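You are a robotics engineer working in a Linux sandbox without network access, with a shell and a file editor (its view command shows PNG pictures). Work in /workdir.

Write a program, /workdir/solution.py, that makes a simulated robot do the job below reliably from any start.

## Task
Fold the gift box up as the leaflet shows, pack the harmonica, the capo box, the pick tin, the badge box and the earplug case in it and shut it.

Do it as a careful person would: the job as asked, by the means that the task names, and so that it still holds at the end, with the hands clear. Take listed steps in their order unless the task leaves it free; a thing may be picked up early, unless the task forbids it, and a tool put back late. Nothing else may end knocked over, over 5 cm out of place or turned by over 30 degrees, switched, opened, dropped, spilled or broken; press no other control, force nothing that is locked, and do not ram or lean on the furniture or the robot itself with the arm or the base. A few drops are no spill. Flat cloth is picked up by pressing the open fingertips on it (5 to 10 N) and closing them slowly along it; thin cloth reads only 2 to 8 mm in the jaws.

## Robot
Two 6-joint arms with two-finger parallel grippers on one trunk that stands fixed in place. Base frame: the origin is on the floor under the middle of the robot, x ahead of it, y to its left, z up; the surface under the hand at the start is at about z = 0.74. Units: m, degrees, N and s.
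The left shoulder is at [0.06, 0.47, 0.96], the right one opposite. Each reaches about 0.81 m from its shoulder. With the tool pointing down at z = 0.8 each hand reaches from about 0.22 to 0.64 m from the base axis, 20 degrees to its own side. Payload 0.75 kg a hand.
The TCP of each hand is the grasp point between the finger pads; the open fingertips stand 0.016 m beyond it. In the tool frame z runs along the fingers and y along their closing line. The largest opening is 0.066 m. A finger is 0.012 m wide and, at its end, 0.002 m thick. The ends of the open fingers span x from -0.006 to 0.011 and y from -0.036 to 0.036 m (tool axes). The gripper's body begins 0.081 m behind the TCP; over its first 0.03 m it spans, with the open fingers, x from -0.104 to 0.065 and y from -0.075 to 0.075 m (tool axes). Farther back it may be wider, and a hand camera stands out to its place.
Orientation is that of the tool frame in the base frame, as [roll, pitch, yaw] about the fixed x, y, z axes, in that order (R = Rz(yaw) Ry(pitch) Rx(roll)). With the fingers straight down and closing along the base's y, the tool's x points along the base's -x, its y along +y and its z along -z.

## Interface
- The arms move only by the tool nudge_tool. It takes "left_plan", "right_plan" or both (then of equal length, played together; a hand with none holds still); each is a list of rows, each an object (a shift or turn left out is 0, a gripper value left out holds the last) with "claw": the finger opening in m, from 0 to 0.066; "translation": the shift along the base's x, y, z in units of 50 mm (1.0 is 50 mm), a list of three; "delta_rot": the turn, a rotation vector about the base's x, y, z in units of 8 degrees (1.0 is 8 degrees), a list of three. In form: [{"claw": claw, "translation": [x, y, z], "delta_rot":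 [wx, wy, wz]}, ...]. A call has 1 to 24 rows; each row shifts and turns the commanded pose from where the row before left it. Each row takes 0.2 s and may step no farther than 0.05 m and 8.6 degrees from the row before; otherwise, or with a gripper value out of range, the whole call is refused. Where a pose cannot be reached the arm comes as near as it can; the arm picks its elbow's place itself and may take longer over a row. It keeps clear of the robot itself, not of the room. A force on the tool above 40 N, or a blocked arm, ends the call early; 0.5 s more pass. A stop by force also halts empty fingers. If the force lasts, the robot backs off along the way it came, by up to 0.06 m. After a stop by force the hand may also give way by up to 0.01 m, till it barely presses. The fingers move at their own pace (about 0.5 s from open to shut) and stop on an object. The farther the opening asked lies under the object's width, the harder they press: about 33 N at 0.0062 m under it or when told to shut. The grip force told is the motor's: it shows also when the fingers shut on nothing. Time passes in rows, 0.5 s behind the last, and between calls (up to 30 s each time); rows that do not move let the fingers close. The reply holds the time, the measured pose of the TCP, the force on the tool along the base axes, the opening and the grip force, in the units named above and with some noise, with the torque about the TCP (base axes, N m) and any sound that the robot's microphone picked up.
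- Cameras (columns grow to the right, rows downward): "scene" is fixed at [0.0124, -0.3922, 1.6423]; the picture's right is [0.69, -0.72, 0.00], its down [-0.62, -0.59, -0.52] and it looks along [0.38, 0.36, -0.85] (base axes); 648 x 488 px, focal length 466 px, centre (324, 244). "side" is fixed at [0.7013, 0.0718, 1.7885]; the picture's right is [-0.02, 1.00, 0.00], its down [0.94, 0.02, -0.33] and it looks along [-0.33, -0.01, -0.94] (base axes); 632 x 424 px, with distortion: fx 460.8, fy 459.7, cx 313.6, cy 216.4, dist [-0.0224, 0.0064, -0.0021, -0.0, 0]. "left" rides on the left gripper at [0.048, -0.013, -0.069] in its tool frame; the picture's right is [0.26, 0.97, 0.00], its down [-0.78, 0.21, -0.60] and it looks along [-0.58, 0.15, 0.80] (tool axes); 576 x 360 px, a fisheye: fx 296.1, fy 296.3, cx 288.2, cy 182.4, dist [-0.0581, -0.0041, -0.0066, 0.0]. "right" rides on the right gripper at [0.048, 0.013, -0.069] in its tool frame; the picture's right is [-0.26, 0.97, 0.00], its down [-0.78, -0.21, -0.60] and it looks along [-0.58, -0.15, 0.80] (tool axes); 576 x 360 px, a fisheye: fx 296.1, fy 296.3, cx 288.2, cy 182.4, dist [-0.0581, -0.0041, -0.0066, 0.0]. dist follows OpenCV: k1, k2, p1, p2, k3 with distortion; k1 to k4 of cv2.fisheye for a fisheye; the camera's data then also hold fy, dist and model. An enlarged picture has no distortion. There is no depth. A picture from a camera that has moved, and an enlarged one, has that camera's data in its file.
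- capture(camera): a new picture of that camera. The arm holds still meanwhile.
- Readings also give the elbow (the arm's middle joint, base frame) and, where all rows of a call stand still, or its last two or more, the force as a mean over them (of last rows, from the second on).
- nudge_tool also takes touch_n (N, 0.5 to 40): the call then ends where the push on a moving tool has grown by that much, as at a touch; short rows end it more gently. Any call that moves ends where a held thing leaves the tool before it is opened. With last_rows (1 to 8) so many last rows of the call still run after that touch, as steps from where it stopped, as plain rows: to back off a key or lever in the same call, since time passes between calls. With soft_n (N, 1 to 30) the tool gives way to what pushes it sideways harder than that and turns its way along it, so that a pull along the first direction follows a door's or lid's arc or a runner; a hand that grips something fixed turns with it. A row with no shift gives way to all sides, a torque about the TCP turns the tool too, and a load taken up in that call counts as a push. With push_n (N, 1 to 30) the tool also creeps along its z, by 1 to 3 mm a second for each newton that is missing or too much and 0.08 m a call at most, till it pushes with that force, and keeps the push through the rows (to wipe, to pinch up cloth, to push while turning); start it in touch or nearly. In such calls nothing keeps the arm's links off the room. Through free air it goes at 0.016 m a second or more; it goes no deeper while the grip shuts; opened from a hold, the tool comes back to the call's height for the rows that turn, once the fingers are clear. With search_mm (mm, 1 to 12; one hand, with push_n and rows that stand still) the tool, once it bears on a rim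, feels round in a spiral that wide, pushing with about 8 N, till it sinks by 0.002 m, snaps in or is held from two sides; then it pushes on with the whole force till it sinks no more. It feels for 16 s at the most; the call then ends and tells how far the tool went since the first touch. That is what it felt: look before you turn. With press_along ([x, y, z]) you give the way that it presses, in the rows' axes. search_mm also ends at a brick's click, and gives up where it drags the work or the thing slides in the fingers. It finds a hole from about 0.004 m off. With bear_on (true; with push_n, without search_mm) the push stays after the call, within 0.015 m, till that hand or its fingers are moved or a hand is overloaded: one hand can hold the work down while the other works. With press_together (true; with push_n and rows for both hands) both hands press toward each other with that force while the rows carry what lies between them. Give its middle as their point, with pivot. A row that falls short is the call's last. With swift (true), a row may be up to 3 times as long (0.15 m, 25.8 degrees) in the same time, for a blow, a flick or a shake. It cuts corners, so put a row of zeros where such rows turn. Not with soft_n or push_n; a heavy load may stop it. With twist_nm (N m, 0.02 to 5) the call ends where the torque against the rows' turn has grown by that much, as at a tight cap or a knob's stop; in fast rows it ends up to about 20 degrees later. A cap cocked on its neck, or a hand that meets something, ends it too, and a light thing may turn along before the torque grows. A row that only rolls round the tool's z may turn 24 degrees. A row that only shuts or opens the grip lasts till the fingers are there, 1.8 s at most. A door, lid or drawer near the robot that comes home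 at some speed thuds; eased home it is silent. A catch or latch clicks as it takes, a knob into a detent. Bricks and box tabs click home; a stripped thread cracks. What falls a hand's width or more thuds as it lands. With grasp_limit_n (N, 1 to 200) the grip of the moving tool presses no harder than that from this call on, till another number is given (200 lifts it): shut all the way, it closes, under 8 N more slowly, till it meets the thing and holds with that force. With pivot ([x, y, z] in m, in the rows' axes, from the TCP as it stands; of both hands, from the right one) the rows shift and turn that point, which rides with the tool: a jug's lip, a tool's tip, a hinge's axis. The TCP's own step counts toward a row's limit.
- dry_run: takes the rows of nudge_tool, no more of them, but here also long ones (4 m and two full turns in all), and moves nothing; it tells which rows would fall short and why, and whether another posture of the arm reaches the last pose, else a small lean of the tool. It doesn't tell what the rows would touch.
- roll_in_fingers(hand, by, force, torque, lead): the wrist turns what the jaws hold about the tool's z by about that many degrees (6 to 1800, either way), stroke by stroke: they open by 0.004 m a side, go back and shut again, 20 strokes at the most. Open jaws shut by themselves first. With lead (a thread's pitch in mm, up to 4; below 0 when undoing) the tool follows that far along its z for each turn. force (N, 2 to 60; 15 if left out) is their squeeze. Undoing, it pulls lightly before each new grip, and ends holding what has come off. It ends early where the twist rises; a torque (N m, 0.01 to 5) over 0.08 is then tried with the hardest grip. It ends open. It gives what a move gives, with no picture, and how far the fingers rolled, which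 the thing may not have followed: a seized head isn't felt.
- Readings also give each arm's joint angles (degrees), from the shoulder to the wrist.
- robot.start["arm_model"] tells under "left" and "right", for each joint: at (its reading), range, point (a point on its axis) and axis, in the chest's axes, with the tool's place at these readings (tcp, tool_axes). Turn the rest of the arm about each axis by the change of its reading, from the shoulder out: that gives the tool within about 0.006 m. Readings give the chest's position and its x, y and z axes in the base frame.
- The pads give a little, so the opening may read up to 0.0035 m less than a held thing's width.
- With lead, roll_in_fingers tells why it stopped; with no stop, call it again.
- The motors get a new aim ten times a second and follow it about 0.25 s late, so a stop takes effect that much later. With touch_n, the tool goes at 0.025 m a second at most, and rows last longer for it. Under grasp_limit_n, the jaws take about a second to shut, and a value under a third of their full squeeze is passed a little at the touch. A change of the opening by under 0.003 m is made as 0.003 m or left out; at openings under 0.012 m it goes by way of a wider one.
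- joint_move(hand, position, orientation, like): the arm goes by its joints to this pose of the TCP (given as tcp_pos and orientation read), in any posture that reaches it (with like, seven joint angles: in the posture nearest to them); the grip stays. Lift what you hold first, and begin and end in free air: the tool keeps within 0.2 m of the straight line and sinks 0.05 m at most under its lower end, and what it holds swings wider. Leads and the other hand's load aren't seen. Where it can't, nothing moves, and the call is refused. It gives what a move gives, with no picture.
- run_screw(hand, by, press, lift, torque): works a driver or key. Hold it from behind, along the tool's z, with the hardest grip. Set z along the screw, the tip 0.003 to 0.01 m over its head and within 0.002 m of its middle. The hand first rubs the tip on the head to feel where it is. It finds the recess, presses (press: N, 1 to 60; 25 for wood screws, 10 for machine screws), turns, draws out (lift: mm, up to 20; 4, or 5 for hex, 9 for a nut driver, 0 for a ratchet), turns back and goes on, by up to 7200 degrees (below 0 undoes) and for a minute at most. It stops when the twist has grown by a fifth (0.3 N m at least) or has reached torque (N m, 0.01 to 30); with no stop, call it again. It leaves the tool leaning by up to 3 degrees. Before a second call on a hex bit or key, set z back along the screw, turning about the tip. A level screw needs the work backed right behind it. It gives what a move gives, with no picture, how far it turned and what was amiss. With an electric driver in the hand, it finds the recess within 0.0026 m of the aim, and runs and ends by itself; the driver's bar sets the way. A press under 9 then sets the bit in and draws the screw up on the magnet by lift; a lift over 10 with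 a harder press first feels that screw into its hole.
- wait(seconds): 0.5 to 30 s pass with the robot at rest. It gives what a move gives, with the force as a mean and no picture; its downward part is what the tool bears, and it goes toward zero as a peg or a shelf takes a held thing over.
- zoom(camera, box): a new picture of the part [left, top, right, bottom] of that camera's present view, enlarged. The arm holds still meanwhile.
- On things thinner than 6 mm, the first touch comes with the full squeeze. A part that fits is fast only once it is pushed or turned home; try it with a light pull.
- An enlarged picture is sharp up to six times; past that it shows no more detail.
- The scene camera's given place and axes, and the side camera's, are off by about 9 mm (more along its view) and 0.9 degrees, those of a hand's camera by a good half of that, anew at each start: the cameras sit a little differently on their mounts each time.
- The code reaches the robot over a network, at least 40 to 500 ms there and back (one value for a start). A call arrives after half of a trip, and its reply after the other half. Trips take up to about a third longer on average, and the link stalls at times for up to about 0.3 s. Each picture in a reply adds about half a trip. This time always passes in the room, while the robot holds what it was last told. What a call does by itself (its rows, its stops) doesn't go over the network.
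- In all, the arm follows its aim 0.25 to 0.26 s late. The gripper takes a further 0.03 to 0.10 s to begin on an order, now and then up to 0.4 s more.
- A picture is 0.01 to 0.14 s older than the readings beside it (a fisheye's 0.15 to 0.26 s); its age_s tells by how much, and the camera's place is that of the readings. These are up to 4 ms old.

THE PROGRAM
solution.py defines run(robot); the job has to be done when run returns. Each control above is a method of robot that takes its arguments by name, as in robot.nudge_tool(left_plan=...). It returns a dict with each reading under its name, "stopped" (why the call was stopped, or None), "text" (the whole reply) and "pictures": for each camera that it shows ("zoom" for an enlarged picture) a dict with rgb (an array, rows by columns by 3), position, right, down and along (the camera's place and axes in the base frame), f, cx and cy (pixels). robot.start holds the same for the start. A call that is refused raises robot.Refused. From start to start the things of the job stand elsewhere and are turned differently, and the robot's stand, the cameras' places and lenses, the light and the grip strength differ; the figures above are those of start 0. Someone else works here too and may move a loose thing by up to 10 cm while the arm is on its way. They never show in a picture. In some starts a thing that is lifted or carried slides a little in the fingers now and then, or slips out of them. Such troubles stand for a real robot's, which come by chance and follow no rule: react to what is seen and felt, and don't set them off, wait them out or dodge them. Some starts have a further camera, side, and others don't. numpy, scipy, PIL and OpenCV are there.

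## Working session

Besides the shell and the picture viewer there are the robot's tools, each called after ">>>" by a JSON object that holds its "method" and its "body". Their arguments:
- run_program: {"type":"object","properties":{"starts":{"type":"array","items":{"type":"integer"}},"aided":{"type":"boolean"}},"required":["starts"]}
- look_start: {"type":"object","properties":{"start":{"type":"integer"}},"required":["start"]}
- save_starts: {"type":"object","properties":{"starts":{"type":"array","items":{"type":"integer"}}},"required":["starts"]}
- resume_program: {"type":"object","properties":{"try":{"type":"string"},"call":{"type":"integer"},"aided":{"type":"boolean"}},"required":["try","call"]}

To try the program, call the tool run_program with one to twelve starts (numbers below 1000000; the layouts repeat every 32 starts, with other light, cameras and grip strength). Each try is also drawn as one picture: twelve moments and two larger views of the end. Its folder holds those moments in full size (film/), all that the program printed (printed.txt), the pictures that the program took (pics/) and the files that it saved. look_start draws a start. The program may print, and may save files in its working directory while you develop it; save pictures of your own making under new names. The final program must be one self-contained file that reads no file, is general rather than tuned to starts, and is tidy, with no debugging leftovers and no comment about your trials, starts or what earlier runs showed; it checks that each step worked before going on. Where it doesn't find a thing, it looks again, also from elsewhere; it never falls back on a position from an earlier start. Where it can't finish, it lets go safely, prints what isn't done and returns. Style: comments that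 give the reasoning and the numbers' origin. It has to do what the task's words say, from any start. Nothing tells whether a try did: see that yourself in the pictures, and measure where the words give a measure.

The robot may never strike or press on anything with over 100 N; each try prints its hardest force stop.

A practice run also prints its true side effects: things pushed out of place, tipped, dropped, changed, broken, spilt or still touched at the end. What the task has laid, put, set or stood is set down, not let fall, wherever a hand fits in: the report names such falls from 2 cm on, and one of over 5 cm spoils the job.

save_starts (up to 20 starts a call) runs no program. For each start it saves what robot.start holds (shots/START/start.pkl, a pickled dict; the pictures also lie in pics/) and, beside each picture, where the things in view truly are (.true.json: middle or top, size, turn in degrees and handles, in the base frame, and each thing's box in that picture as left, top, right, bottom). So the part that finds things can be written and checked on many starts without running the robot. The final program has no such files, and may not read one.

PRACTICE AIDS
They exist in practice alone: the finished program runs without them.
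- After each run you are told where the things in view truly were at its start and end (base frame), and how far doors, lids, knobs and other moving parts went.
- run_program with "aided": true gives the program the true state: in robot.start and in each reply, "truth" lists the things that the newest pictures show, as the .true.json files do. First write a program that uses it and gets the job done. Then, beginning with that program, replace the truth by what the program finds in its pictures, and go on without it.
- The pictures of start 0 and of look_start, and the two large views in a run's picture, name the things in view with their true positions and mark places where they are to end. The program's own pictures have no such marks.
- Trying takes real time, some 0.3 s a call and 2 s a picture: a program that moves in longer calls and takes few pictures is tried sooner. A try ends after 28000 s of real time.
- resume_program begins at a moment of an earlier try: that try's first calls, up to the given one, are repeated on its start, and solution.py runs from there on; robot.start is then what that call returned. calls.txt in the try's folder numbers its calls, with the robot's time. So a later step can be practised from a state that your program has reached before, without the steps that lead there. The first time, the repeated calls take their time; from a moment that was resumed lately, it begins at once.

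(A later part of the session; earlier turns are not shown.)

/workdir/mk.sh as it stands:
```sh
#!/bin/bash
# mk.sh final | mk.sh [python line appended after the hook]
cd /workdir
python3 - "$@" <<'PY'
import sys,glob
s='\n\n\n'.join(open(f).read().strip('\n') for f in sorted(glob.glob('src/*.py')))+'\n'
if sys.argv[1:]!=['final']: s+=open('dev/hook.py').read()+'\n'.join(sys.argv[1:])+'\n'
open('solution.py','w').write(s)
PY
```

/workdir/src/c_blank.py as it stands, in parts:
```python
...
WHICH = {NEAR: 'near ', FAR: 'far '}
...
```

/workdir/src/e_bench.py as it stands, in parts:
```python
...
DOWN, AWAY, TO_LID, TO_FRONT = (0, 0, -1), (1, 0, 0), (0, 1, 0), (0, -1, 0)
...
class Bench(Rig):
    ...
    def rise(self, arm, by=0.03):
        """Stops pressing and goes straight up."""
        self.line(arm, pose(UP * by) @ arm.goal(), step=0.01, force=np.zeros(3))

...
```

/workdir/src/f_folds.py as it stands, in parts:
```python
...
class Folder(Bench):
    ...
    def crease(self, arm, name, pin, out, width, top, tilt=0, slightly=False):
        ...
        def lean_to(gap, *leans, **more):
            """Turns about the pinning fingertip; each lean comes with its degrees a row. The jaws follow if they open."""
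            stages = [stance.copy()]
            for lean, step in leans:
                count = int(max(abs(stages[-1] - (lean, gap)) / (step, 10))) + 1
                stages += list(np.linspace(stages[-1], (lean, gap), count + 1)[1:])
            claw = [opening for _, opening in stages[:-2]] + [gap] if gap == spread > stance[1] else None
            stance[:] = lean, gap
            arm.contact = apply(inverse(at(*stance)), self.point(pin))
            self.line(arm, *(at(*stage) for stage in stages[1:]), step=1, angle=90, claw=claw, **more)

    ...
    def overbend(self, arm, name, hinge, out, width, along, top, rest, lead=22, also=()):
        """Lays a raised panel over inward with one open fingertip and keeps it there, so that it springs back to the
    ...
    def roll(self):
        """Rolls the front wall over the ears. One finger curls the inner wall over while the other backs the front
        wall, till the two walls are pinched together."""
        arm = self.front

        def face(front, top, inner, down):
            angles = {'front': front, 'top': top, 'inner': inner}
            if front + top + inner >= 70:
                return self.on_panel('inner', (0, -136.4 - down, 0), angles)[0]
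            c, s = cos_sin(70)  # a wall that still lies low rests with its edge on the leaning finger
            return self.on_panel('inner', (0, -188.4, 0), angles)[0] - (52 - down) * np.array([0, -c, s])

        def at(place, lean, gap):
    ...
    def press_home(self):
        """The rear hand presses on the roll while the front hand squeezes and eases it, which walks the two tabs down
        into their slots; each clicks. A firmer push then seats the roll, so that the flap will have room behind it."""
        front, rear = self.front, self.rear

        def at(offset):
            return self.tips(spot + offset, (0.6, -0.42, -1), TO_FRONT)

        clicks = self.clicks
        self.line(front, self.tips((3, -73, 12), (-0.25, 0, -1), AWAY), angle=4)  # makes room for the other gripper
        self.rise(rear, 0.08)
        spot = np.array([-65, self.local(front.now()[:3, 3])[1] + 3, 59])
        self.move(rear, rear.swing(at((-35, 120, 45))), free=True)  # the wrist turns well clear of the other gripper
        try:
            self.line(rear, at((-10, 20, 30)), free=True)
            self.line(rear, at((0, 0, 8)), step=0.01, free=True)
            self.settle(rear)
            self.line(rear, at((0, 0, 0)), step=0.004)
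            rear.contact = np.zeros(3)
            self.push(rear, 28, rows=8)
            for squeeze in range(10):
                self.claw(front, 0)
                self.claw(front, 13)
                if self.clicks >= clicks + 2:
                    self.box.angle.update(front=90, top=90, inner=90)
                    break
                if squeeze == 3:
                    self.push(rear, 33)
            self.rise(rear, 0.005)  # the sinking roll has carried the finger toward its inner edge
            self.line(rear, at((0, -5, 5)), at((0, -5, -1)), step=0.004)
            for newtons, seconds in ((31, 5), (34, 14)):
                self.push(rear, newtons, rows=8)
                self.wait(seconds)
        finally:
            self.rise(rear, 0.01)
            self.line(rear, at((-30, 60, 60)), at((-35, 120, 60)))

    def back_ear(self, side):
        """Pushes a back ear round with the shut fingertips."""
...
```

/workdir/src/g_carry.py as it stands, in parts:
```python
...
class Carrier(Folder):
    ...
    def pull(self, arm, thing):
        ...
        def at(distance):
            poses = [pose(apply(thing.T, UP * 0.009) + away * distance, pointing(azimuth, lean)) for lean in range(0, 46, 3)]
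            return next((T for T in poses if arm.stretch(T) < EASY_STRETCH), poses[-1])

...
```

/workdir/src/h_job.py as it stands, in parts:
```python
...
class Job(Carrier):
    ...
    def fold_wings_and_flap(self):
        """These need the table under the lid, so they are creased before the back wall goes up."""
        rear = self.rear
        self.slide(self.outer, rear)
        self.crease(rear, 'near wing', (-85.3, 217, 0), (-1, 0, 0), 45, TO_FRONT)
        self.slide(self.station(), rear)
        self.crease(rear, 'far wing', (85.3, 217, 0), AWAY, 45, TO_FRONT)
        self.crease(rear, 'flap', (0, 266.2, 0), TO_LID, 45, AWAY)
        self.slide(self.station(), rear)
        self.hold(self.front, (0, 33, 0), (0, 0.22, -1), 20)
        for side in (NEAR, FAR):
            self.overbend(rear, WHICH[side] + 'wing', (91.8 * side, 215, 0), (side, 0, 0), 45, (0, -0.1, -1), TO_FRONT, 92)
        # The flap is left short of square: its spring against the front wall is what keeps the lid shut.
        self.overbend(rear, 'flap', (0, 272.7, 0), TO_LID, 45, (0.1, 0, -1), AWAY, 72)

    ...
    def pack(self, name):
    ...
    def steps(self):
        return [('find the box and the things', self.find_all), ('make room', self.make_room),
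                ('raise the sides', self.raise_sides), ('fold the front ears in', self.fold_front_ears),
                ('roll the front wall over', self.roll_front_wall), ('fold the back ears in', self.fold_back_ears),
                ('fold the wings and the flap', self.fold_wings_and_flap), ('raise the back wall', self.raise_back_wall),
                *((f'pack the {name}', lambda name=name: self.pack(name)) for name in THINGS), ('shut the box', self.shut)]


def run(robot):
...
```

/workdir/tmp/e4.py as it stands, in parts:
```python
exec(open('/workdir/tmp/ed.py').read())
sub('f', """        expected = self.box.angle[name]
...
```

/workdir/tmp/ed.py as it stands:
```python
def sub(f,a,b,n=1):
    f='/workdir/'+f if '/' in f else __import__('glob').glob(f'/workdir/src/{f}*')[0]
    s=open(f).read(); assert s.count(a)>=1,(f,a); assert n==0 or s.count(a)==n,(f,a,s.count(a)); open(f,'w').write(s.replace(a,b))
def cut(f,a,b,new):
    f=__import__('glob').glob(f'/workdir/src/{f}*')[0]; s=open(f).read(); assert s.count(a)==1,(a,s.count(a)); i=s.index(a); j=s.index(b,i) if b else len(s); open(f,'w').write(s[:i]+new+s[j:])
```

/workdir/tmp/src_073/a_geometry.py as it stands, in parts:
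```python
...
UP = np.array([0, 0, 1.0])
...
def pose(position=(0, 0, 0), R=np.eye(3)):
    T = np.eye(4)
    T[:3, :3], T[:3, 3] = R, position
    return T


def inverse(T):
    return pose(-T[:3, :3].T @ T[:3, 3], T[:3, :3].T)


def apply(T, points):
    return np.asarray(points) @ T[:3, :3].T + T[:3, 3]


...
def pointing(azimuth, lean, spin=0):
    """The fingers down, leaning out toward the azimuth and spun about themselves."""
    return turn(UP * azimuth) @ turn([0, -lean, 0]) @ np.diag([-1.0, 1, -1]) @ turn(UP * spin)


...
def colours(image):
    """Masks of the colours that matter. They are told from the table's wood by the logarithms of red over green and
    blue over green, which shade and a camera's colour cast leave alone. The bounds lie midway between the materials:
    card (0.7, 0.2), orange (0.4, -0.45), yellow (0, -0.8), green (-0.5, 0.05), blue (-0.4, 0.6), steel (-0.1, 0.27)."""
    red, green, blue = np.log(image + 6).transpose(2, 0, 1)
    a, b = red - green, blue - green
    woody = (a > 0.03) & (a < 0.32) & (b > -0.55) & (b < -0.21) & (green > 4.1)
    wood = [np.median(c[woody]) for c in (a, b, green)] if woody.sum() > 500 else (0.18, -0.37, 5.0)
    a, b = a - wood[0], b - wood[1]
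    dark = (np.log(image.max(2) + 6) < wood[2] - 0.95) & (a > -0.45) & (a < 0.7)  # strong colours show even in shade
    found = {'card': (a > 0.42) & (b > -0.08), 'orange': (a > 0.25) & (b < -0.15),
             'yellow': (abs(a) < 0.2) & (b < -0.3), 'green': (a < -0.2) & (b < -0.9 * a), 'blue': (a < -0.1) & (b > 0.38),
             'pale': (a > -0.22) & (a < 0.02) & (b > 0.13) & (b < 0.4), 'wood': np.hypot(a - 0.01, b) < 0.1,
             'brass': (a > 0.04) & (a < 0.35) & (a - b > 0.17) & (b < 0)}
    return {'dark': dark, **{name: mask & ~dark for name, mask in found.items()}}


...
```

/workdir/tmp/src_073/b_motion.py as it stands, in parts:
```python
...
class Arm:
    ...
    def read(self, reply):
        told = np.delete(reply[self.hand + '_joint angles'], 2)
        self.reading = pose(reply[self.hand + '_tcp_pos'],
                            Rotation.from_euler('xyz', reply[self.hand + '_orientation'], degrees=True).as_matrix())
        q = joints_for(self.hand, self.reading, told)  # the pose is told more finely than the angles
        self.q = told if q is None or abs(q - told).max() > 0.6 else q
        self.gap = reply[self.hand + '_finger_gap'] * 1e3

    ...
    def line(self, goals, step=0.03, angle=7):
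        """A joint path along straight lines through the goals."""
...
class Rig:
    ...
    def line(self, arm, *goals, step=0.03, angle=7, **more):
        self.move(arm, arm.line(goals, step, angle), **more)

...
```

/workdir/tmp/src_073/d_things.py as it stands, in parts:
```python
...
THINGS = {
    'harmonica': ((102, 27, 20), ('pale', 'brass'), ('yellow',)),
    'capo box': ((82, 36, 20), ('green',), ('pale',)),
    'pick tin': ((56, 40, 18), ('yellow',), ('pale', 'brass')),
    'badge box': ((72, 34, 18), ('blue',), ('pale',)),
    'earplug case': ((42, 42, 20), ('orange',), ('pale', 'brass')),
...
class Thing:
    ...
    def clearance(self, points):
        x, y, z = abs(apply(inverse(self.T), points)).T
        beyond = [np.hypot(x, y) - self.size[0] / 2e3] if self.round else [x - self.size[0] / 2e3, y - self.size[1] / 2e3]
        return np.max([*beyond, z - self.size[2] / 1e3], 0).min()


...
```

```bash
cd /workdir && cat > tmp/e5.py <<'EOF'
exec(open('/workdir/tmp/ed.py').read())
sub('f', """        clicks = self.clicks
        self.line(front,""", """        self.line(front,""")
sub('f', """                if self.clicks >= clicks + 2:
                    self.box.angle.update(front=90, top=90, inner=90)
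                    break
""", """                if self.clicks >= 2:
                    break
""")
sub('f', """        finally:
            self.rise(rear, 0.01)
""", """        finally:
            if self.clicks >= 2:
                self.box.angle.update(front=90, top=90, inner=90)
            self.rise(rear, 0.01)
""")
sub('f', """        wall, till the two walls are pinched together.\"\"\"
        arm = self.front
""", """        wall, till the two walls are pinched together.\"\"\"
        arm, self.clicks = self.front, 0
""")
EOF
python3 tmp/e5.py; ./mk.sh; (python3 dev/mock2.py 17 > tmp/m1.txt 2>&1 & python3 dev/mock2.py 30 > tmp/m2.txt 2>&1; wait); cut -c1-200 tmp/m1.txt tmp/m2.txt | grep  "box:\|pack\|press_home\|TROUBLE"; awk 'length>120 {print FILENAME": "FNR": "length}' src/*
```

```text
harm>box:4 capo>box:5 pick>box:27 badg>box:20 earp>box:14 DONE 686
     roll_front_wall/press_home {'Lfinger-Rfish': 21}
     roll_front_wall/press_home/push {'Lfinger-Rfish': 22, 'Lbar-Rfish': 15, 'lbar-platform': 6, 'lfish-near side': 3}
     roll_front_wall/press_home/claw {'Lfinger-Rfish': 23}
     roll_front_wall/press_home/rise {'Lbar-Rfish': 16, 'Lfinger-Rfish': 21, 'lbar-platform': 7, 'lfish-near side': 8}
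     pack/bring/carry {'rd405-leaflet': 1, 'rbar-leaflet': 2, 'rfinger-leaflet': 2, 'rd405-near side': -1}
harm>box:19 capo>box:9 pick>box:9 badg>box:28 earp>box:8 DONE 686
     roll_front_wall/press_home {'Lfish-Rfinger': 21}
     roll_front_wall/press_home/push {'Lfish-Rfinger': 22, 'Lfish-Rbar': 15, 'rbar-platform': 7, 'rfish-near side': 3}
     roll_front_wall/press_home/claw {'Lfish-Rfinger': 23}
     roll_front_wall/press_home/rise {'Lfish-Rbar': 16, 'Lfish-Rfinger': 21, 'rbar-platform': 7}
     pack/bring/carry {'rfinger-leaflet': -41, 'rbar-leaflet': -32, 'rd405-leaflet': -27, 'rfish-near side': 5, 'ld405-leaflet': -56, 'lfinger-leaflet': -19}
     pack/bring/seek {'ld405-leaflet': -52}
src/a_geometry.py: 196: 122
src/d_things.py: 39: 122
src/f_folds.py: 38: 122
src/g_carry.py: 141: 125
src/h_job.py: 114: 123
src/h_job.py: 174: 121
src/h_job.py: 175: 123
```

```bash
cd /workdir && cat > tmp/e6.py <<'EOF'
exec(open('/workdir/tmp/ed.py').read())
sub('a', """             'yellow': (abs(a) < 0.2) & (b < -0.3), 'green': (a < -0.2) & (b < -0.9 * a), 'blue': (a < -0.1) & (b > 0.38),
             'pale': (a > -0.22) & (a < 0.02) & (b > 0.13) & (b < 0.4), 'wood': np.hypot(a - 0.01, b) < 0.1,
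             'brass': (a > 0.04) & (a < 0.35) & (a - b > 0.17) & (b < 0)}""",
"""             'yellow': (abs(a) < 0.2) & (b < -0.3), 'green': (a < -0.2) & (b < -0.9 * a),
             'blue': (a < -0.1) & (b > 0.38), 'pale': (a > -0.22) & (a < 0.02) & (b > 0.13) & (b < 0.4),
             'wood': np.hypot(a - 0.01, b) < 0.1, 'brass': (a > 0.04) & (a < 0.35) & (a - b > 0.17) & (b < 0)}""")
sub('d', """        x, y, z = abs(apply(inverse(self.T), points)).T
        beyond = [np.hypot(x, y) - self.size[0] / 2e3] if self.round else [x - self.size[0] / 2e3, y - self.size[1] / 2e3]
        return np.max([*beyond, z - self.size[2] / 1e3], 0).min()""",
"""        (x, y, z), (length, width, height) = abs(apply(inverse(self.T), points)).T, self.size / 1e3
        beyond = [np.hypot(x, y) - length / 2] if self.round else [x - length / 2, y - width / 2]
        return np.max([*beyond, z - height], 0).min()""")
sub('f', """Turns about the pinning fingertip; each lean comes with its degrees a row. The jaws follow if they open.""",
"""Turns about the pinning fingertip; each lean comes with its degrees a row. Opening jaws keep pace.""")
sub('g', """            poses = [pose(apply(thing.T, UP * 0.009) + away * distance, pointing(azimuth, lean)) for lean in range(0, 46, 3)]
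""", """            place = apply(thing.T, UP * 0.009) + away * distance
            poses = [pose(place, pointing(azimuth, lean)) for lean in range(0, 46, 3)]
""")
sub('h', """            self.overbend(rear, WHICH[side] + 'wing', (91.8 * side, 215, 0), (side, 0, 0), 45, (0, -0.1, -1), TO_FRONT, 92)
""", """            hinge = (91.8 * side, 215, 0)
            self.overbend(rear, WHICH[side] + 'wing', hinge, (side, 0, 0), 45, (0, -0.1, -1), TO_FRONT, 92)
""")
sub('h', """                ('fold the wings and the flap', self.fold_wings_and_flap), ('raise the back wall', self.raise_back_wall),
                *((f'pack the {name}', lambda name=name: self.pack(name)) for name in THINGS), ('shut the box', self.shut)]""",
"""                ('fold the wings and the flap', self.fold_wings_and_flap),
                ('raise the back wall', self.raise_back_wall),
                *((f'pack the {name}', lambda name=name: self.pack(name)) for name in THINGS),
                ('shut the box', self.shut)]""")
EOF
python3 tmp/e6.py; ./mk.sh;  awk 'length>120 {print FILENAME": "FNR": "length}' src/*; FAST=1 python3 dev/mock2.py 2 | tail -3
```

```text
2 capo:18 pick:6 293 !! ['heard: click, click']
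harm>box:inf harm:inf PULL harm>box:6 capo>box:4 pick>box:27 badg>box:21 earp>box:14 DONE 692
   calls 692 pics 62 time 1331
```

>>> {"method": "run_program", "body": {"starts": [67,68,69,71,72,73,74,76,80,84,94,107], "aided": true}}

```text
start 67: the program ran to its end; ended at 2011 s after 1009 calls; force stops 0; side effects: none; picture: runs/075_start67/film.png
truly, at the start (base frame, m): gift box middle [0.484, -0.029, 0.741], turned 18.0 degrees; harmonica middle [0.495, -0.302, 0.75], turned -55.0 degrees; gift box inside top [0.483, -0.028, 0.743], turned 18.0 degrees; capo box middle [0.398, -0.418, 0.75], turned 22.0 degrees; pick tin middle [0.613, -0.351, 0.749], turned 100.0 degrees; badge box middle [0.614, 0.228, 0.749], turned 72.0 degrees; earplug case middle [0.506, 0.372, 0.75], turned 63.0 degrees; gift box left front ear middle [0.399, -0.165, 0.741], turned to -0.0 degrees (shut 90.0, open 0.0); gift box left side middle [0.367, -0.068, 0.741], turned to 0.0 degrees (shut 90.0, open 0.0); gift box wall top middle [0.525, -0.156, 0.741], turned to -0.0 degrees (shut 90.0, open 0.0); gift box inner wall middle [0.534, -0.184, 0.741], turned to -0.0 degrees (shut 90.0, open 0.0); gift box front wall middle [0.516, -0.127, 0.741], turned to -0.0 degrees (shut 90.0, open 0.0); gift box left back ear middle [0.335, 0.03, 0.741], turned to 0.0 degrees (shut 90.0, open 0.0); gift box left lid wing middle [0.314, 0.13, 0.741], turned to 0.0 degrees (shut 90.0, open 0.0); gift box back wall middle [0.452, 0.069, 0.741], turned to -0.0 degrees (shut 90.0, open 0.0); gift box lid middle [0.421, 0.162, 0.741], turned to 0.0 degrees (shut 90.0, open 0.0)
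truly, at the end (base frame, m): gift box middle [0.374, -0.011, 0.741], turned 2.0 degrees; harmonica middle [0.348, 0.035, 0.753], turned 1.0 degrees; gift box inside top [0.374, -0.009, 0.743], turned 2.0 degrees; capo box middle [0.336, 0.002, 0.753], turned 2.0 degrees; pick tin middle [0.421, -0.034, 0.752], turned 3.0 degrees; badge box middle [0.343, -0.049, 0.752], turned 2.0 degrees; earplug case middle [0.431, 0.025, 0.753], turned 41.0 degrees; gift box wall top middle [0.376, -0.084, 0.795], turned to 79.3 degrees (shut 90.0, open 0.0); gift box left front ear middle [0.309, -0.086, 0.768], turned to 89.6 degrees (shut 90.0, open 0.0); gift box front wall middle [0.377, -0.088, 0.768], turned to 89.6 degrees (shut 90.0, open 0.0); gift box inner wall middle [0.376, -0.081, 0.77], turned to 99.8 degrees (shut 90.0, open 0.0); gift box lid flap middle [0.376, -0.076, 0.774], turned to 87.8 degrees (shut 90.0, open 0.0); gift box left back ear middle [0.305, 0.061, 0.768], turned to 89.4 degrees (shut 90.0, open 0.0); gift box back wall middle [0.372, 0.067, 0.768], turned to 87.6 degrees (shut 90.0, open 0.0); gift box right front ear middle [0.444, -0.082, 0.768], turned to 89.6 degrees (shut 90.0, open 0.0); gift box right back ear middle [0.44, 0.064, 0.768], turned to 89.5 degrees (shut 90.0, open 0.0)
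truly, parts that move: gift box left front ear turns from 90 (shut) to 0 (open) degrees: -0 at the start, -59.6 to 142.8 on the way, 89.6 at the end; gift box left side turns from 90 (shut) to 0 (open) degrees: 0 at the start, 0 to 156.6 on the way, 89.2 at the end; gift box wall top turns from 90 (shut) to 0 (open) degrees: -0 at the start, -0.1 to 81.1 on the way, 79.3 at the end; gift box inner wall turns from 90 (shut) to 0 (open) degrees: -0 at the start, -0 to 125.1 on the way, 99.8 at the end; gift box front wall turns from 90 (shut) to 0 (open) degrees: -0 at the start, -0.1 to 90.6 on the way, 89.6 at the end; gift box left back ear turns from 90 (shut) to 0 (open) degrees: 0 at the start, -59.9 to 137.3 on the way, 89.4 at the end; gift box left lid wing turns from 90 (shut) to 0 (open) degrees: 0 at the start, 0 to 158 on the way, 89.9 at the end; gift box back wall turns from 90 (shut) to 0 (open) degrees: -0 at the start, -1.9 to 90.6 on the way, 87.6 at the end
[0@0] [1@52] [2@139] raise the near side: not done yet
[3@384] [4@409] 459 !! ['heard: click, click']
[5@468] [6@501] raise the near wing: not done yet
raise the near wing: not done yet
slide the box: not done yet
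[7@754] slide the box: not done yet
slide the box: not done yet
[8@834] [9@859] [10@884] [11@909] [12@936] [13@959] DONE 1009

start 68: the program ran to its end; ended at 2105 s after 993 calls; force stops 0; side effects: none; picture: runs/075_start68/film.png
truly, at the start (base frame, m): gift box middle [0.378, -0.128, 0.741], turned -26.0 degrees; harmonica middle [0.536, -0.409, 0.75], turned -62.0 degrees; gift box inside top [0.379, -0.127, 0.743], turned -26.0 degrees; capo box middle [0.42, -0.364, 0.75], turned -171.0 degrees; pick tin middle [0.428, -0.488, 0.749], turned -144.0 degrees; badge box middle [0.563, 0.28, 0.749], turned -132.0 degrees; earplug case middle [0.4, 0.393, 0.75], turned -12.0 degrees; gift box left lid wing middle [0.366, 0.105, 0.741], turned to 0.0 degrees (shut 90.0, open 0.0); gift box left back ear middle [0.312, 0.017, 0.741], turned to 0.0 degrees (shut 90.0, open 0.0); gift box lid middle [0.465, 0.053, 0.741], turned to 0.0 degrees (shut 90.0, open 0.0); gift box back wall middle [0.423, -0.035, 0.741], turned to -0.0 degrees (shut 90.0, open 0.0); gift box inner wall middle [0.308, -0.275, 0.741], turned to -0.0 degrees (shut 90.0, open 0.0); gift box left side middle [0.267, -0.075, 0.741], turned to 0.0 degrees (shut 90.0, open 0.0); gift box lid flap middle [0.506, 0.137, 0.741], turned to 0.0 degrees (shut 90.0, open 0.0); gift box wall top middle [0.321, -0.248, 0.741], turned to -0.0 degrees (shut 90.0, open 0.0); gift box front wall middle [0.334, -0.221, 0.741], turned to -0.0 degrees (shut 90.0, open 0.0)
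truly, at the end (base frame, m): gift box middle [0.38, -0.015, 0.741], turned -2.0 degrees; harmonica middle [0.349, 0.036, 0.753], turned -4.0 degrees; gift box inside top [0.38, -0.013, 0.743], turned -2.0 degrees; capo box middle [0.343, 0.0, 0.753], turned 177.0 degrees; pick tin middle [0.429, -0.039, 0.752], turned 179.0 degrees; badge box middle [0.352, -0.052, 0.752], turned 178.0 degrees; earplug case middle [0.428, 0.016, 0.753], turned 128.0 degrees; gift box wall top middle [0.378, -0.088, 0.795], turned to 86.6 degrees (shut 90.0, open 0.0); gift box left front ear middle [0.31, -0.086, 0.768], turned to 89.6 degrees (shut 90.0, open 0.0); gift box front wall middle [0.377, -0.092, 0.768], turned to 89.5 degrees (shut 90.0, open 0.0); gift box inner wall middle [0.378, -0.085, 0.769], turned to 92.6 degrees (shut 90.0, open 0.0); gift box lid flap middle [0.378, -0.08, 0.772], turned to 87.4 degrees (shut 90.0, open 0.0); gift box left back ear middle [0.315, 0.061, 0.768], turned to 89.4 degrees (shut 90.0, open 0.0); gift box right front ear middle [0.445, -0.091, 0.768], turned to 89.6 degrees (shut 90.0, open 0.0); gift box back wall middle [0.383, 0.063, 0.768], turned to 87.6 degrees (shut 90.0, open 0.0)
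truly, parts that move: gift box left lid wing turns from 90 (shut) to 0 (open) degrees: 0 at the start, 0 to 156.4 on the way, 89.8 at the end; gift box left back ear turns from 90 (shut) to 0 (open) degrees: 0 at the start, -64.1 to 136.2 on the way, 89.4 at the end; gift box lid turns from 90 (shut) to 0 (open) degrees: 0 at the start, -1.4 to 92.4 on the way, 92.4 at the end; gift box back wall turns from 90 (shut) to 0 (open) degrees: -0 at the start, -2.1 to 90.6 on the way, 87.6 at the end; gift box inner wall turns from 90 (shut) to 0 (open) degrees: -0 at the start, -0 to 126.2 on the way, 92.6 at the end; gift box left side turns from 90 (shut) to 0 (open) degrees: 0 at the start, 0 to 157.9 on the way, 89.3 at the end; gift box lid flap turns from 90 (shut) to 0 (open) degrees: 0 at the start, 0 to 128.4 on the way, 87.4 at the end; gift box wall top turns from 90 (shut) to 0 (open) degrees: -0 at the start, -1 to 93.9 on the way, 86.6 at the end
[0@0] [1@52] [2@98] slide the box: not done yet
277 !! ['stopped in row 15 (right hand): the held thing left the tool']
raise the inner: stopped in row 15 (right hand): the held thing left the tool; the commanded pose is now the measured one
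[3@343] [4@368] 415 !! ['heard: click, click']
[5@423] [6@456] raise the near wing: not done yet
raise the far wing: not done yet
raise the far wing: not done yet
raise the flap: not done yet
raise the flap: not done yet
slide the box: not done yet
[7@764] [8@810] [9@837] [10@863] [11@889] [12@916] [13@944] DONE 993

start 69: the program ran to its end; ended at 2065 s after 962 calls; force stops 1, the hardest at 40 N; side effects: none; picture: runs/075_start69/film.png
truly, at the start (base frame, m): gift box middle [0.384, -0.014, 0.741], turned -16.0 degrees; harmonica middle [0.455, -0.48, 0.75], turned -107.0 degrees; gift box inside top [0.384, -0.012, 0.743], turned -16.0 degrees; capo box middle [0.234, -0.354, 0.75], turned 21.0 degrees; pick tin middle [0.454, -0.331, 0.749], turned 71.0 degrees; badge box middle [0.254, 0.323, 0.749], turned -8.0 degrees; earplug case middle [0.374, 0.481, 0.75], turned -135.0 degrees; gift box back wall middle [0.413, 0.085, 0.741], turned to -0.0 degrees (shut 90.0, open 0.0); gift box left back ear middle [0.294, 0.119, 0.741], turned to 0.0 degrees (shut 90.0, open 0.0); gift box left side middle [0.266, 0.02, 0.741], turned to 0.0 degrees (shut 90.0, open 0.0); gift box inner wall middle [0.339, -0.17, 0.741], turned to -0.0 degrees (shut 90.0, open 0.0); gift box wall top middle [0.347, -0.142, 0.741], turned to -0.0 degrees (shut 90.0, open 0.0); gift box front wall middle [0.355, -0.113, 0.741], turned to -0.0 degrees (shut 90.0, open 0.0); gift box lid middle [0.44, 0.18, 0.741], turned to 0.0 degrees (shut 90.0, open 0.0); gift box left lid wing middle [0.333, 0.214, 0.741], turned to 0.0 degrees (shut 90.0, open 0.0); gift box left front ear middle [0.237, -0.078, 0.741], turned to -0.0 degrees (shut 90.0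, open 0.0)
truly, at the end (base frame, m): gift box middle [0.382, 0.0, 0.741], turned 8.0 degrees; harmonica middle [0.355, 0.046, 0.753], turned -174.0 degrees; gift box inside top [0.381, 0.001, 0.743], turned 8.0 degrees; capo box middle [0.341, 0.011, 0.753], turned -176.0 degrees; pick tin middle [0.431, -0.012, 0.752], turned 8.0 degrees; badge box middle [0.354, -0.036, 0.752], turned -169.0 degrees; earplug case middle [0.43, 0.033, 0.753], turned 94.0 degrees; gift box left front ear middle [0.325, -0.082, 0.768], turned to 89.6 degrees (shut 90.0, open 0.0); gift box wall top middle [0.392, -0.073, 0.795], turned to 78.4 degrees (shut 90.0, open 0.0); gift box left back ear middle [0.305, 0.063, 0.768], turned to 89.5 degrees (shut 90.0, open 0.0); gift box back wall middle [0.371, 0.077, 0.768], turned to 87.6 degrees (shut 90.0, open 0.0); gift box front wall middle [0.392, -0.076, 0.768], turned to 89.6 degrees (shut 90.0, open 0.0); gift box inner wall middle [0.391, -0.069, 0.77], turned to 100.7 degrees (shut 90.0, open 0.0); gift box lid flap middle [0.391, -0.065, 0.773], turned to 87.6 degrees (shut 90.0, open 0.0); gift box right back ear middle [0.438, 0.082, 0.768], turned to 89.7 degrees (shut 90.0, open 0.0); gift box right front ear middle [0.459, -0.064, 0.768], turned to 89.6 degrees (shut 90.0, open 0.0)
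truly, parts that move: gift box back wall turns from 90 (shut) to 0 (open) degrees: -0 at the start, -2 to 90.7 on the way, 87.6 at the end; gift box left back ear turns from 90 (shut) to 0 (open) degrees: 0 at the start, -60.4 to 137 on the way, 89.5 at the end; gift box left side turns from 90 (shut) to 0 (open) degrees: 0 at the start, 0 to 156.7 on the way, 89.3 at the end; gift box inner wall turns from 90 (shut) to 0 (open) degrees: -0 at the start, -0 to 125.9 on the way, 100.7 at the end; gift box wall top turns from 90 (shut) to 0 (open) degrees: -0 at the start, -1.6 to 80.4 on the way, 78.4 at the end; gift box front wall turns from 90 (shut) to 0 (open) degrees: -0 at the start, -0.1 to 90.6 on the way, 89.6 at the end; gift box lid turns from 90 (shut) to 0 (open) degrees: 0 at the start, -0.4 to 92.1 on the way, 92.1 at the end; gift box left lid wing turns from 90 (shut) to 0 (open) degrees: 0 at the start, 0 to 160.6 on the way, 89.3 at the end
[0@0] [1@72] [2@116] [3@354] [4@379] 424 !! ['stopped in row 8 (left hand): the force on the tool passed i']
lock the front wall: stopped in row 8 (left hand): the force on the tool passed its limit at 40 N (the readings are from after the stop); the commanded pose is now the measured one
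lock the front wall: not done yet
446 !! ['stopped in row 4 (right hand): the held thing left the tool;']
448 !! ['stopped in row 4 (right hand): the held thing left the tool;']
465 !! ['heard: click, click']
[5@473] [6@506] slide the box: not done yet
[7@738] [8@784] [9@809] [10@836] [11@858] 874 fit 0.00 moved [0. 0.] off [-0.3 -2.8] 0.7 
[12@887] [13@913] DONE 962

start 71: the program ran to its end; ended at 1895 s after 922 calls; force stops 0; side effects: none; picture: runs/075_start71/film.png
truly, at the start (base frame, m): gift box middle [0.367, -0.089, 0.741], turned -17.0 degrees; harmonica middle [0.474, -0.416, 0.75], turned 119.0 degrees; gift box inside top [0.367, -0.087, 0.743], turned -17.0 degrees; capo box middle [0.341, -0.36, 0.75], turned -19.0 degrees; pick tin middle [0.627, -0.382, 0.749], turned 133.0 degrees; badge box middle [0.398, 0.448, 0.749], turned 153.0 degrees; earplug case middle [0.513, 0.297, 0.75], turned -176.0 degrees; gift box right front ear middle [0.454, -0.223, 0.741], turned to -0.0 degrees (shut 90.0, open 0.0); gift box left back ear middle [0.28, 0.046, 0.741], turned to 0.0 degrees (shut 90.0, open 0.0); gift box back wall middle [0.397, 0.01, 0.741], turned to -0.0 degrees (shut 90.0, open 0.0); gift box left lid wing middle [0.32, 0.14, 0.741], turned to 0.0 degrees (shut 90.0, open 0.0); gift box lid middle [0.426, 0.103, 0.741], turned to 0.0 degrees (shut 90.0, open 0.0); gift box inner wall middle [0.318, -0.244, 0.741], turned to -0.0 degrees (shut 90.0, open 0.0); gift box wall top middle [0.327, -0.216, 0.741], turned to -0.0 degrees (shut 90.0, open 0.0); gift box front wall middle [0.336, -0.187, 0.741], turned to -0.0 degrees (shut 90.0, open 0.0); gift box right side middle [0.484, -0.125, 0.741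], turned to 0.0 degrees (shut 90.0, open 0.0)
truly, at the end (base frame, m): gift box middle [0.382, -0.011, 0.741], turned 0.0 degrees; harmonica middle [0.354, 0.037, 0.753], turned -180.0 degrees; gift box inside top [0.382, -0.009, 0.743], turned 0.0 degrees; capo box middle [0.342, 0.0, 0.753], turned -179.0 degrees; pick tin middle [0.43, -0.037, 0.752], turned -179.0 degrees; badge box middle [0.351, -0.049, 0.752], turned 1.0 degrees; earplug case middle [0.44, 0.021, 0.753], turned 130.0 degrees; gift box wall top middle [0.382, -0.084, 0.795], turned to 78.0 degrees (shut 90.0, open 0.0); gift box left front ear middle [0.315, -0.084, 0.768], turned to 89.6 degrees (shut 90.0, open 0.0); gift box front wall middle [0.382, -0.088, 0.768], turned to 89.6 degrees (shut 90.0, open 0.0); gift box left back ear middle [0.314, 0.063, 0.768], turned to 89.5 degrees (shut 90.0, open 0.0); gift box inner wall middle [0.382, -0.081, 0.77], turned to 101.1 degrees (shut 90.0, open 0.0); gift box lid flap middle [0.382, -0.076, 0.773], turned to 87.6 degrees (shut 90.0, open 0.0); gift box back wall middle [0.382, 0.067, 0.768], turned to 87.6 degrees (shut 90.0, open 0.0); gift box right front ear middle [0.45, -0.084, 0.768], turned to 89.6 degrees (shut 90.0, open 0.0); gift box right back ear middle [0.449, 0.063, 0.768], turned to 89.5 degrees (shut 90.0, open 0.0)
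truly, parts that move: gift box right front ear turns from 90 (shut) to 0 (open) degrees: -0 at the start, -55 to 144.9 on the way, 89.6 at the end; gift box left back ear turns from 90 (shut) to 0 (open) degrees: 0 at the start, -65.5 to 139.5 on the way, 89.5 at the end; gift box back wall turns from 90 (shut) to 0 (open) degrees: -0 at the start, -2.1 to 90.6 on the way, 87.6 at the end; gift box left lid wing turns from 90 (shut) to 0 (open) degrees: 0 at the start, 0 to 158 on the way, 89.5 at the end; gift box lid turns from 90 (shut) to 0 (open) degrees: 0 at the start, -0.7 to 92.1 on the way, 92.1 at the end; gift box inner wall turns from 90 (shut) to 0 (open) degrees: -0 at the start, -0 to 126 on the way, 101.1 at the end; gift box wall top turns from 90 (shut) to 0 (open) degrees: -0 at the start, -1.7 to 80.7 on the way, 78 at the end; gift box front wall turns from 90 (shut) to 0 (open) degrees: -0 at the start, -0.1 to 90.5 on the way, 89.6 at the end
[0@0] [1@56] [2@115] [3@346] [4@371] 420 !! ['heard: click, click']
[5@428] [6@461] raise the far wing: not done yet
raise the far wing: not done yet
[7@679] slide the box: not done yet
[8@742] [9@769] 786 fit 0.00 moved [0. 0.] off [-2.3  2.4] 1.0 
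[10@798] [11@824] [12@849] [13@871] DONE 922

start 72: the program ran to its end; ended at 1894 s after 908 calls; force stops 0; side effects: none; picture: runs/075_start72/film.png
truly, at the start (base frame, m): gift box middle [0.459, -0.139, 0.741], turned 30.0 degrees; harmonica middle [0.661, -0.405, 0.75], turned 68.0 degrees; gift box inside top [0.458, -0.137, 0.743], turned 30.0 degrees; capo box middle [0.552, -0.407, 0.75], turned 35.0 degrees; pick tin middle [0.343, -0.353, 0.749], turned 11.0 degrees; badge box middle [0.419, 0.289, 0.749], turned 66.0 degrees; earplug case middle [0.572, 0.325, 0.75], turned -9.0 degrees; gift box lid middle [0.36, 0.036, 0.741], turned to -0.0 degrees (shut 90.0, open 0.0); gift box lid flap middle [0.313, 0.118, 0.741], turned to 0.0 degrees (shut 90.0, open 0.0); gift box right lid wing middle [0.456, 0.095, 0.741], turned to 0.0 degrees (shut 90.0, open 0.0); gift box left lid wing middle [0.26, -0.016, 0.741], turned to 0.0 degrees (shut 90.0, open 0.0); gift box back wall middle [0.408, -0.049, 0.741], turned to -0.0 degrees (shut 90.0, open 0.0); gift box right back ear middle [0.515, 0.011, 0.741], turned to 0.0 degrees (shut 90.0, open 0.0); gift box left back ear middle [0.301, -0.11, 0.741], turned to 0.0 degrees (shut 90.0, open 0.0); gift box left side middle [0.352, -0.199, 0.741], turned to 0.0 degrees (shut 90.0, open 0.0); gift box left front ear middle [0.402, -0.289, 0.741], turned to -0.0 degrees (shut 90.0, open 0.0)
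truly, at the end (base frame, m): gift box middle [0.373, -0.01, 0.741], turned -1.0 degrees; harmonica middle [0.346, 0.036, 0.753], turned -1.0 degrees; gift box inside top [0.373, -0.008, 0.743], turned -1.0 degrees; capo box middle [0.332, -0.001, 0.753], turned -2.0 degrees; pick tin middle [0.421, -0.035, 0.752], turned 179.0 degrees; badge box middle [0.348, -0.051, 0.752], turned -180.0 degrees; earplug case middle [0.432, 0.022, 0.753], turned -20.0 degrees; gift box wall top middle [0.372, -0.083, 0.795], turned to 77.9 degrees (shut 90.0, open 0.0); gift box left front ear middle [0.304, -0.082, 0.768], turned to 89.6 degrees (shut 90.0, open 0.0); gift box front wall middle [0.372, -0.087, 0.768], turned to 89.6 degrees (shut 90.0, open 0.0); gift box inner wall middle [0.372, -0.08, 0.77], turned to 101.1 degrees (shut 90.0, open 0.0); gift box lid flap middle [0.372, -0.075, 0.773], turned to 87.7 degrees (shut 90.0, open 0.0); gift box left back ear middle [0.307, 0.065, 0.768], turned to 89.6 degrees (shut 90.0, open 0.0); gift box back wall middle [0.374, 0.068, 0.768], turned to 87.6 degrees (shut 90.0, open 0.0); gift box right front ear middle [0.439, -0.084, 0.768], turned to 89.6 degrees (shut 90.0, open 0.0); gift box right back ear middle [0.442, 0.062, 0.768], turned to 89.6 degrees (shut 90.0, open 0.0)
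truly, parts that move: gift box lid turns from 90 (shut) to 0 (open) degrees: -0 at the start, -0.6 to 92.1 on the way, 92 at the end; gift box lid flap turns from 90 (shut) to 0 (open) degrees: 0 at the start, 0 to 130.2 on the way, 87.7 at the end; gift box right lid wing turns from 90 (shut) to 0 (open) degrees: 0 at the start, 0 to 160.7 on the way, 95.6 at the end; gift box left lid wing turns from 90 (shut) to 0 (open) degrees: 0 at the start, 0 to 160.7 on the way, 90 at the end; gift box back wall turns from 90 (shut) to 0 (open) degrees: -0 at the start, -2 to 90.5 on the way, 87.6 at the end; gift box right back ear turns from 90 (shut) to 0 (open) degrees: 0 at the start, -43.6 to 154.5 on the way, 89.6 at the end; gift box left back ear turns from 90 (shut) to 0 (open) degrees: 0 at the start, -68.7 to 139.1 on the way, 89.6 at the end; gift box left side turns from 90 (shut) to 0 (open) degrees: 0 at the start, 0 to 159.3 on the way, 89.3 at the end
[0@0] [1@56] [2@104] raise the near side: not done yet
[3@352] [4@377] 426 !! ['heard: click, click']
[5@434] [6@467] raise the near wing: not done yet
[7@677] [8@723] [9@750] [10@778] [11@805] [12@832] [13@859] DONE 908

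start 73: the program ran to its end; ended at 1888 s after 933 calls; force stops 0; side effects: none; picture: runs/075_start73/film.png
truly, at the start (base frame, m): gift box middle [0.411, -0.11, 0.741], turned -8.0 degrees; harmonica middle [0.544, -0.308, 0.75], turned 162.0 degrees; gift box inside top [0.411, -0.109, 0.743], turned -8.0 degrees; capo box middle [0.374, -0.378, 0.75], turned -110.0 degrees; pick tin middle [0.503, -0.448, 0.749], turned -88.0 degrees; badge box middle [0.528, 0.273, 0.749], turned 147.0 degrees; earplug case middle [0.422, 0.354, 0.75], turned -168.0 degrees; gift box left lid wing middle [0.328, 0.108, 0.741], turned to 0.0 degrees (shut 90.0, open 0.0); gift box lid middle [0.439, 0.089, 0.741], turned to 0.0 degrees (shut 90.0, open 0.0); gift box left back ear middle [0.304, 0.008, 0.741], turned to 0.0 degrees (shut 90.0, open 0.0); gift box back wall middle [0.425, -0.008, 0.741], turned to -0.0 degrees (shut 90.0, open 0.0); gift box lid flap middle [0.452, 0.182, 0.741], turned to 0.0 degrees (shut 90.0, open 0.0); gift box left side middle [0.289, -0.093, 0.741], turned to 0.0 degrees (shut 90.0, open 0.0); gift box inner wall middle [0.388, -0.271, 0.741], turned to -0.0 degrees (shut 90.0, open 0.0); gift box right lid wing middle [0.551, 0.077, 0.741], turned to 0.0 degrees (shut 90.0, open 0.0); gift box wall top middle [0.392, -0.242, 0.741], turned to -0.0 degrees (shut 90.0, open 0.0)
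truly, at the end (base frame, m): gift box middle [0.378, -0.02, 0.741], turned 0.0 degrees; harmonica middle [0.351, 0.026, 0.753], turned -180.0 degrees; gift box inside top [0.378, -0.018, 0.743], turned 0.0 degrees; capo box middle [0.347, -0.012, 0.753], turned -179.0 degrees; pick tin middle [0.427, -0.045, 0.752], turned 0.0 degrees; badge box middle [0.356, -0.06, 0.752], turned -1.0 degrees; earplug case middle [0.437, 0.008, 0.753], turned 99.0 degrees; gift box wall top middle [0.378, -0.094, 0.795], turned to 89.1 degrees (shut 90.0, open 0.0); gift box left front ear middle [0.31, -0.093, 0.768], turned to 89.6 degrees (shut 90.0, open 0.0); gift box front wall middle [0.378, -0.097, 0.768], turned to 89.5 degrees (shut 90.0, open 0.0); gift box inner wall middle [0.378, -0.09, 0.769], turned to 90.1 degrees (shut 90.0, open 0.0); gift box lid flap middle [0.378, -0.085, 0.772], turned to 87.4 degrees (shut 90.0, open 0.0); gift box left back ear middle [0.311, 0.054, 0.768], turned to 89.4 degrees (shut 90.0, open 0.0); gift box back wall middle [0.379, 0.058, 0.768], turned to 87.7 degrees (shut 90.0, open 0.0); gift box right front ear middle [0.445, -0.094, 0.768], turned to 89.6 degrees (shut 90.0, open 0.0); gift box right back ear middle [0.446, 0.053, 0.768], turned to 89.5 degrees (shut 90.0, open 0.0)
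truly, parts that move: gift box left lid wing turns from 90 (shut) to 0 (open) degrees: 0 at the start, 0 to 155.8 on the way, 88.8 at the end; gift box lid turns from 90 (shut) to 0 (open) degrees: 0 at the start, -1 to 92.3 on the way, 92.3 at the end; gift box left back ear turns from 90 (shut) to 0 (open) degrees: 0 at the start, -65.1 to 139.5 on the way, 89.4 at the end; gift box back wall turns from 90 (shut) to 0 (open) degrees: -0 at the start, -1.9 to 90.6 on the way, 87.7 at the end; gift box lid flap turns from 90 (shut) to 0 (open) degrees: 0 at the start, 0 to 128 on the way, 87.4 at the end; gift box left side turns from 90 (shut) to 0 (open) degrees: 0 at the start, 0 to 158.2 on the way, 89.3 at the end; gift box inner wall turns from 90 (shut) to 0 (open) degrees: -0 at the start, -0 to 129.6 on the way, 90.1 at the end; gift box right lid wing turns from 90 (shut) to 0 (open) degrees: 0 at the start, 0 to 165.9 on the way, 98.7 at the end
[0@0] [1@56] [2@122] raise the far side: not done yet
[3@373] [4@398] 444 !! ['heard: click, click']
[5@453] [6@486] raise the flap: not done yet
[7@703] [8@749] [9@775] [10@803] [11@828] 844 fit 0.00 moved [0. 0.] off [-0.3  2.4] 0.9 
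[12@857] [13@884] DONE 933

start 74: the program ran to its end; ended at 1972 s after 934 calls; force stops 1, the hardest at 40 N; side effects: none; picture: runs/075_start74/film.png
truly, at the start (base frame, m): gift box middle [0.472, -0.04, 0.741], turned 1.0 degrees; harmonica middle [0.608, -0.33, 0.75], turned 71.0 degrees; gift box inside top [0.472, -0.038, 0.743], turned 1.0 degrees; capo box middle [0.488, -0.298, 0.75], turned 0.0 degrees; pick tin middle [0.413, -0.428, 0.749], turned 99.0 degrees; badge box middle [0.453, 0.371, 0.749], turned -154.0 degrees; earplug case middle [0.608, 0.32, 0.75], turned 125.0 degrees; gift box left back ear middle [0.348, 0.061, 0.741], turned to 0.0 degrees (shut 90.0, open 0.0); gift box inner wall middle [0.475, -0.202, 0.741], turned to -0.0 degrees (shut 90.0, open 0.0); gift box left lid wing middle [0.357, 0.163, 0.741], turned to 0.0 degrees (shut 90.0, open 0.0); gift box wall top middle [0.474, -0.173, 0.741], turned to -0.0 degrees (shut 90.0, open 0.0); gift box back wall middle [0.471, 0.063, 0.741], turned to -0.0 degrees (shut 90.0, open 0.0); gift box front wall middle [0.474, -0.143, 0.741], turned to -0.0 degrees (shut 90.0, open 0.0); gift box left side middle [0.349, -0.042, 0.741], turned to 0.0 degrees (shut 90.0, open 0.0); gift box lid middle [0.469, 0.161, 0.741], turned to 0.0 degrees (shut 90.0, open 0.0); gift box left front ear middle [0.351, -0.144, 0.741], turned to -0.0 degrees (shut 90.0, open 0.0)
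truly, at the end (base frame, m): gift box middle [0.38, -0.014, 0.741], turned 0.0 degrees; harmonica middle [0.355, 0.034, 0.753], turned 3.0 degrees; gift box inside top [0.38, -0.013, 0.743], turned 0.0 degrees; capo box middle [0.344, -0.002, 0.753], turned -1.0 degrees; pick tin middle [0.421, -0.038, 0.752], turned -1.0 degrees; badge box middle [0.352, -0.054, 0.752], turned -178.0 degrees; earplug case middle [0.434, 0.019, 0.753], turned 75.0 degrees; gift box wall top middle [0.38, -0.088, 0.795], turned to 77.7 degrees (shut 90.0, open 0.0); gift box left front ear middle [0.313, -0.088, 0.768], turned to 89.6 degrees (shut 90.0, open 0.0); gift box front wall middle [0.38, -0.091, 0.768], turned to 89.6 degrees (shut 90.0, open 0.0); gift box inner wall middle [0.38, -0.084, 0.77], turned to 101.4 degrees (shut 90.0, open 0.0); gift box lid flap middle [0.38, -0.08, 0.773], turned to 87.6 degrees (shut 90.0, open 0.0); gift box left back ear middle [0.312, 0.059, 0.768], turned to 89.5 degrees (shut 90.0, open 0.0); gift box back wall middle [0.379, 0.063, 0.768], turned to 87.6 degrees (shut 90.0, open 0.0); gift box right front ear middle [0.448, -0.087, 0.768], turned to 89.6 degrees (shut 90.0, open 0.0); gift box right back ear middle [0.447, 0.059, 0.768], turned to 89.7 degrees (shut 90.0, open 0.0)
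truly, parts that move: gift box left back ear turns from 90 (shut) to 0 (open) degrees: 0 at the start, -54.9 to 139.1 on the way, 89.5 at the end; gift box inner wall turns from 90 (shut) to 0 (open) degrees: -0 at the start, -0 to 128.7 on the way, 101.4 at the end; gift box left lid wing turns from 90 (shut) to 0 (open) degrees: 0 at the start, 0 to 157.1 on the way, 89.4 at the end; gift box wall top turns from 90 (shut) to 0 (open) degrees: -0 at the start, -1.1 to 79.5 on the way, 77.7 at the end; gift box back wall turns from 90 (shut) to 0 (open) degrees: -0 at the start, -1.9 to 90.7 on the way, 87.6 at the end; gift box front wall turns from 90 (shut) to 0 (open) degrees: -0 at the start, -0.1 to 90.5 on the way, 89.6 at the end; gift box left side turns from 90 (shut) to 0 (open) degrees: 0 at the start, 0 to 155 on the way, 89.3 at the end; gift box lid turns from 90 (shut) to 0 (open) degrees: 0 at the start, -1.6 to 92.2 on the way, 92.2 at the end
[0@0] [1@52] [2@92] 139 !! ['stopped in row 3 (right hand): the force on the tool passed ']
raise the near side: stopped in row 3 (right hand): the force on the tool passed its limit at 40 N (the readings are from after the stop); the commanded pose is now the measured one
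raise the near side: not done yet
[3@332] [4@357] 408 !! ['heard: click, click']
[5@416] [6@449] raise the near wing: not done yet
raise the far wing: not done yet
raise the flap: not done yet
[7@713] [8@759] [9@783] [10@808] [11@835] [12@860] [13@884] DONE 934

start 76: the program ran to its end; ended at 2304 s after 968 calls; force stops 0; side effects: none; picture: runs/075_start76/film.png
truly, at the start (base frame, m): gift box middle [0.396, -0.099, 0.741], turned 11.0 degrees; harmonica middle [0.475, -0.407, 0.75], turned 68.0 degrees; gift box inside top [0.396, -0.097, 0.743], turned 11.0 degrees; capo box middle [0.34, -0.394, 0.75], turned 20.0 degrees; pick tin middle [0.629, -0.315, 0.749], turned 132.0 degrees; badge box middle [0.506, 0.208, 0.749], turned 171.0 degrees; earplug case middle [0.423, 0.266, 0.75], turned -167.0 degrees; gift box inner wall middle [0.428, -0.258, 0.741], turned to -0.0 degrees (shut 90.0, open 0.0); gift box wall top middle [0.422, -0.23, 0.741], turned to -0.0 degrees (shut 90.0, open 0.0); gift box back wall middle [0.376, 0.002, 0.741], turned to -0.0 degrees (shut 90.0, open 0.0); gift box front wall middle [0.417, -0.2, 0.741], turned to -0.0 degrees (shut 90.0, open 0.0); gift box lid middle [0.357, 0.098, 0.741], turned to 0.0 degrees (shut 90.0, open 0.0); gift box left back ear middle [0.255, -0.023, 0.741], turned to 0.0 degrees (shut 90.0, open 0.0); gift box right front ear middle [0.537, -0.175, 0.741], turned to -0.0 degrees (shut 90.0, open 0.0); gift box left lid wing middle [0.246, 0.079, 0.741], turned to 0.0 degrees (shut 90.0, open 0.0); gift box left front ear middle [0.296, -0.224, 0.741], turned to -0.0 degrees (shut 90.0, open 0.0)
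truly, at the end (base frame, m): gift box middle [0.393, -0.019, 0.741], turned 1.0 degrees; harmonica middle [0.349, 0.031, 0.753], turned -1.0 degrees; gift box inside top [0.393, -0.017, 0.743], turned 1.0 degrees; capo box middle [0.358, -0.003, 0.753], turned -2.0 degrees; pick tin middle [0.442, -0.044, 0.752], turned -178.0 degrees; badge box middle [0.362, -0.053, 0.752], turned -179.0 degrees; earplug case middle [0.431, 0.011, 0.753], turned 125.0 degrees; gift box left front ear middle [0.327, -0.093, 0.768], turned to 89.6 degrees (shut 90.0, open 0.0); gift box wall top middle [0.394, -0.092, 0.795], turned to 87.9 degrees (shut 90.0, open 0.0); gift box front wall middle [0.394, -0.095, 0.768], turned to 89.5 degrees (shut 90.0, open 0.0); gift box inner wall middle [0.394, -0.088, 0.769], turned to 91.3 degrees (shut 90.0, open 0.0); gift box lid flap middle [0.394, -0.084, 0.772], turned to 87.4 degrees (shut 90.0, open 0.0); gift box left back ear middle [0.325, 0.054, 0.768], turned to 89.4 degrees (shut 90.0, open 0.0); gift box right front ear middle [0.462, -0.091, 0.768], turned to 89.6 degrees (shut 90.0, open 0.0); gift box back wall middle [0.393, 0.059, 0.768], turned to 87.6 degrees (shut 90.0, open 0.0); gift box left side middle [0.297, -0.02, 0.768], turned to 89.3 degrees (shut 90.0, open 0.0)
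truly, parts that move: gift box inner wall turns from 90 (shut) to 0 (open) degrees: -0 at the start, -0 to 125.4 on the way, 91.3 at the end; gift box wall top turns from 90 (shut) to 0 (open) degrees: -0 at the start, -1.1 to 93.8 on the way, 87.9 at the end; gift box back wall turns from 90 (shut) to 0 (open) degrees: -0 at the start, -2.3 to 90.5 on the way, 87.6 at the end; gift box front wall turns from 90 (shut) to 0 (open) degrees: -0 at the start, -0.1 to 90.6 on the way, 89.5 at the end; gift box lid turns from 90 (shut) to 0 (open) degrees: 0 at the start, -0.9 to 92.4 on the way, 92.4 at the end; gift box left back ear turns from 90 (shut) to 0 (open) degrees: 0 at the start, -59.6 to 136.9 on the way, 89.4 at the end; gift box right front ear turns from 90 (shut) to 0 (open) degrees: -0 at the start, -59.2 to 145.4 on the way, 89.6 at the end; gift box left lid wing turns from 90 (shut) to 0 (open) degrees: 0 at the start, 0 to 157.7 on the way, 89.6 at the end
[0@0] [1@60] [2@146] raise the near side: not done yet
[3@388] [4@413] 461 !! ['heard: click, click']
[5@469] [6@502] raise the near wing: not done yet
raise the near wing: not done yet
[7@728] [8@774] [9@797] move the capo box: the capo box is not between the fingers
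[10@842] [11@868] [12@895] [13@919] DONE 968

start 80: the program ran to its end; ended at 1961 s after 901 calls; force stops 0; side effects: none; picture: runs/075_start80/film.png
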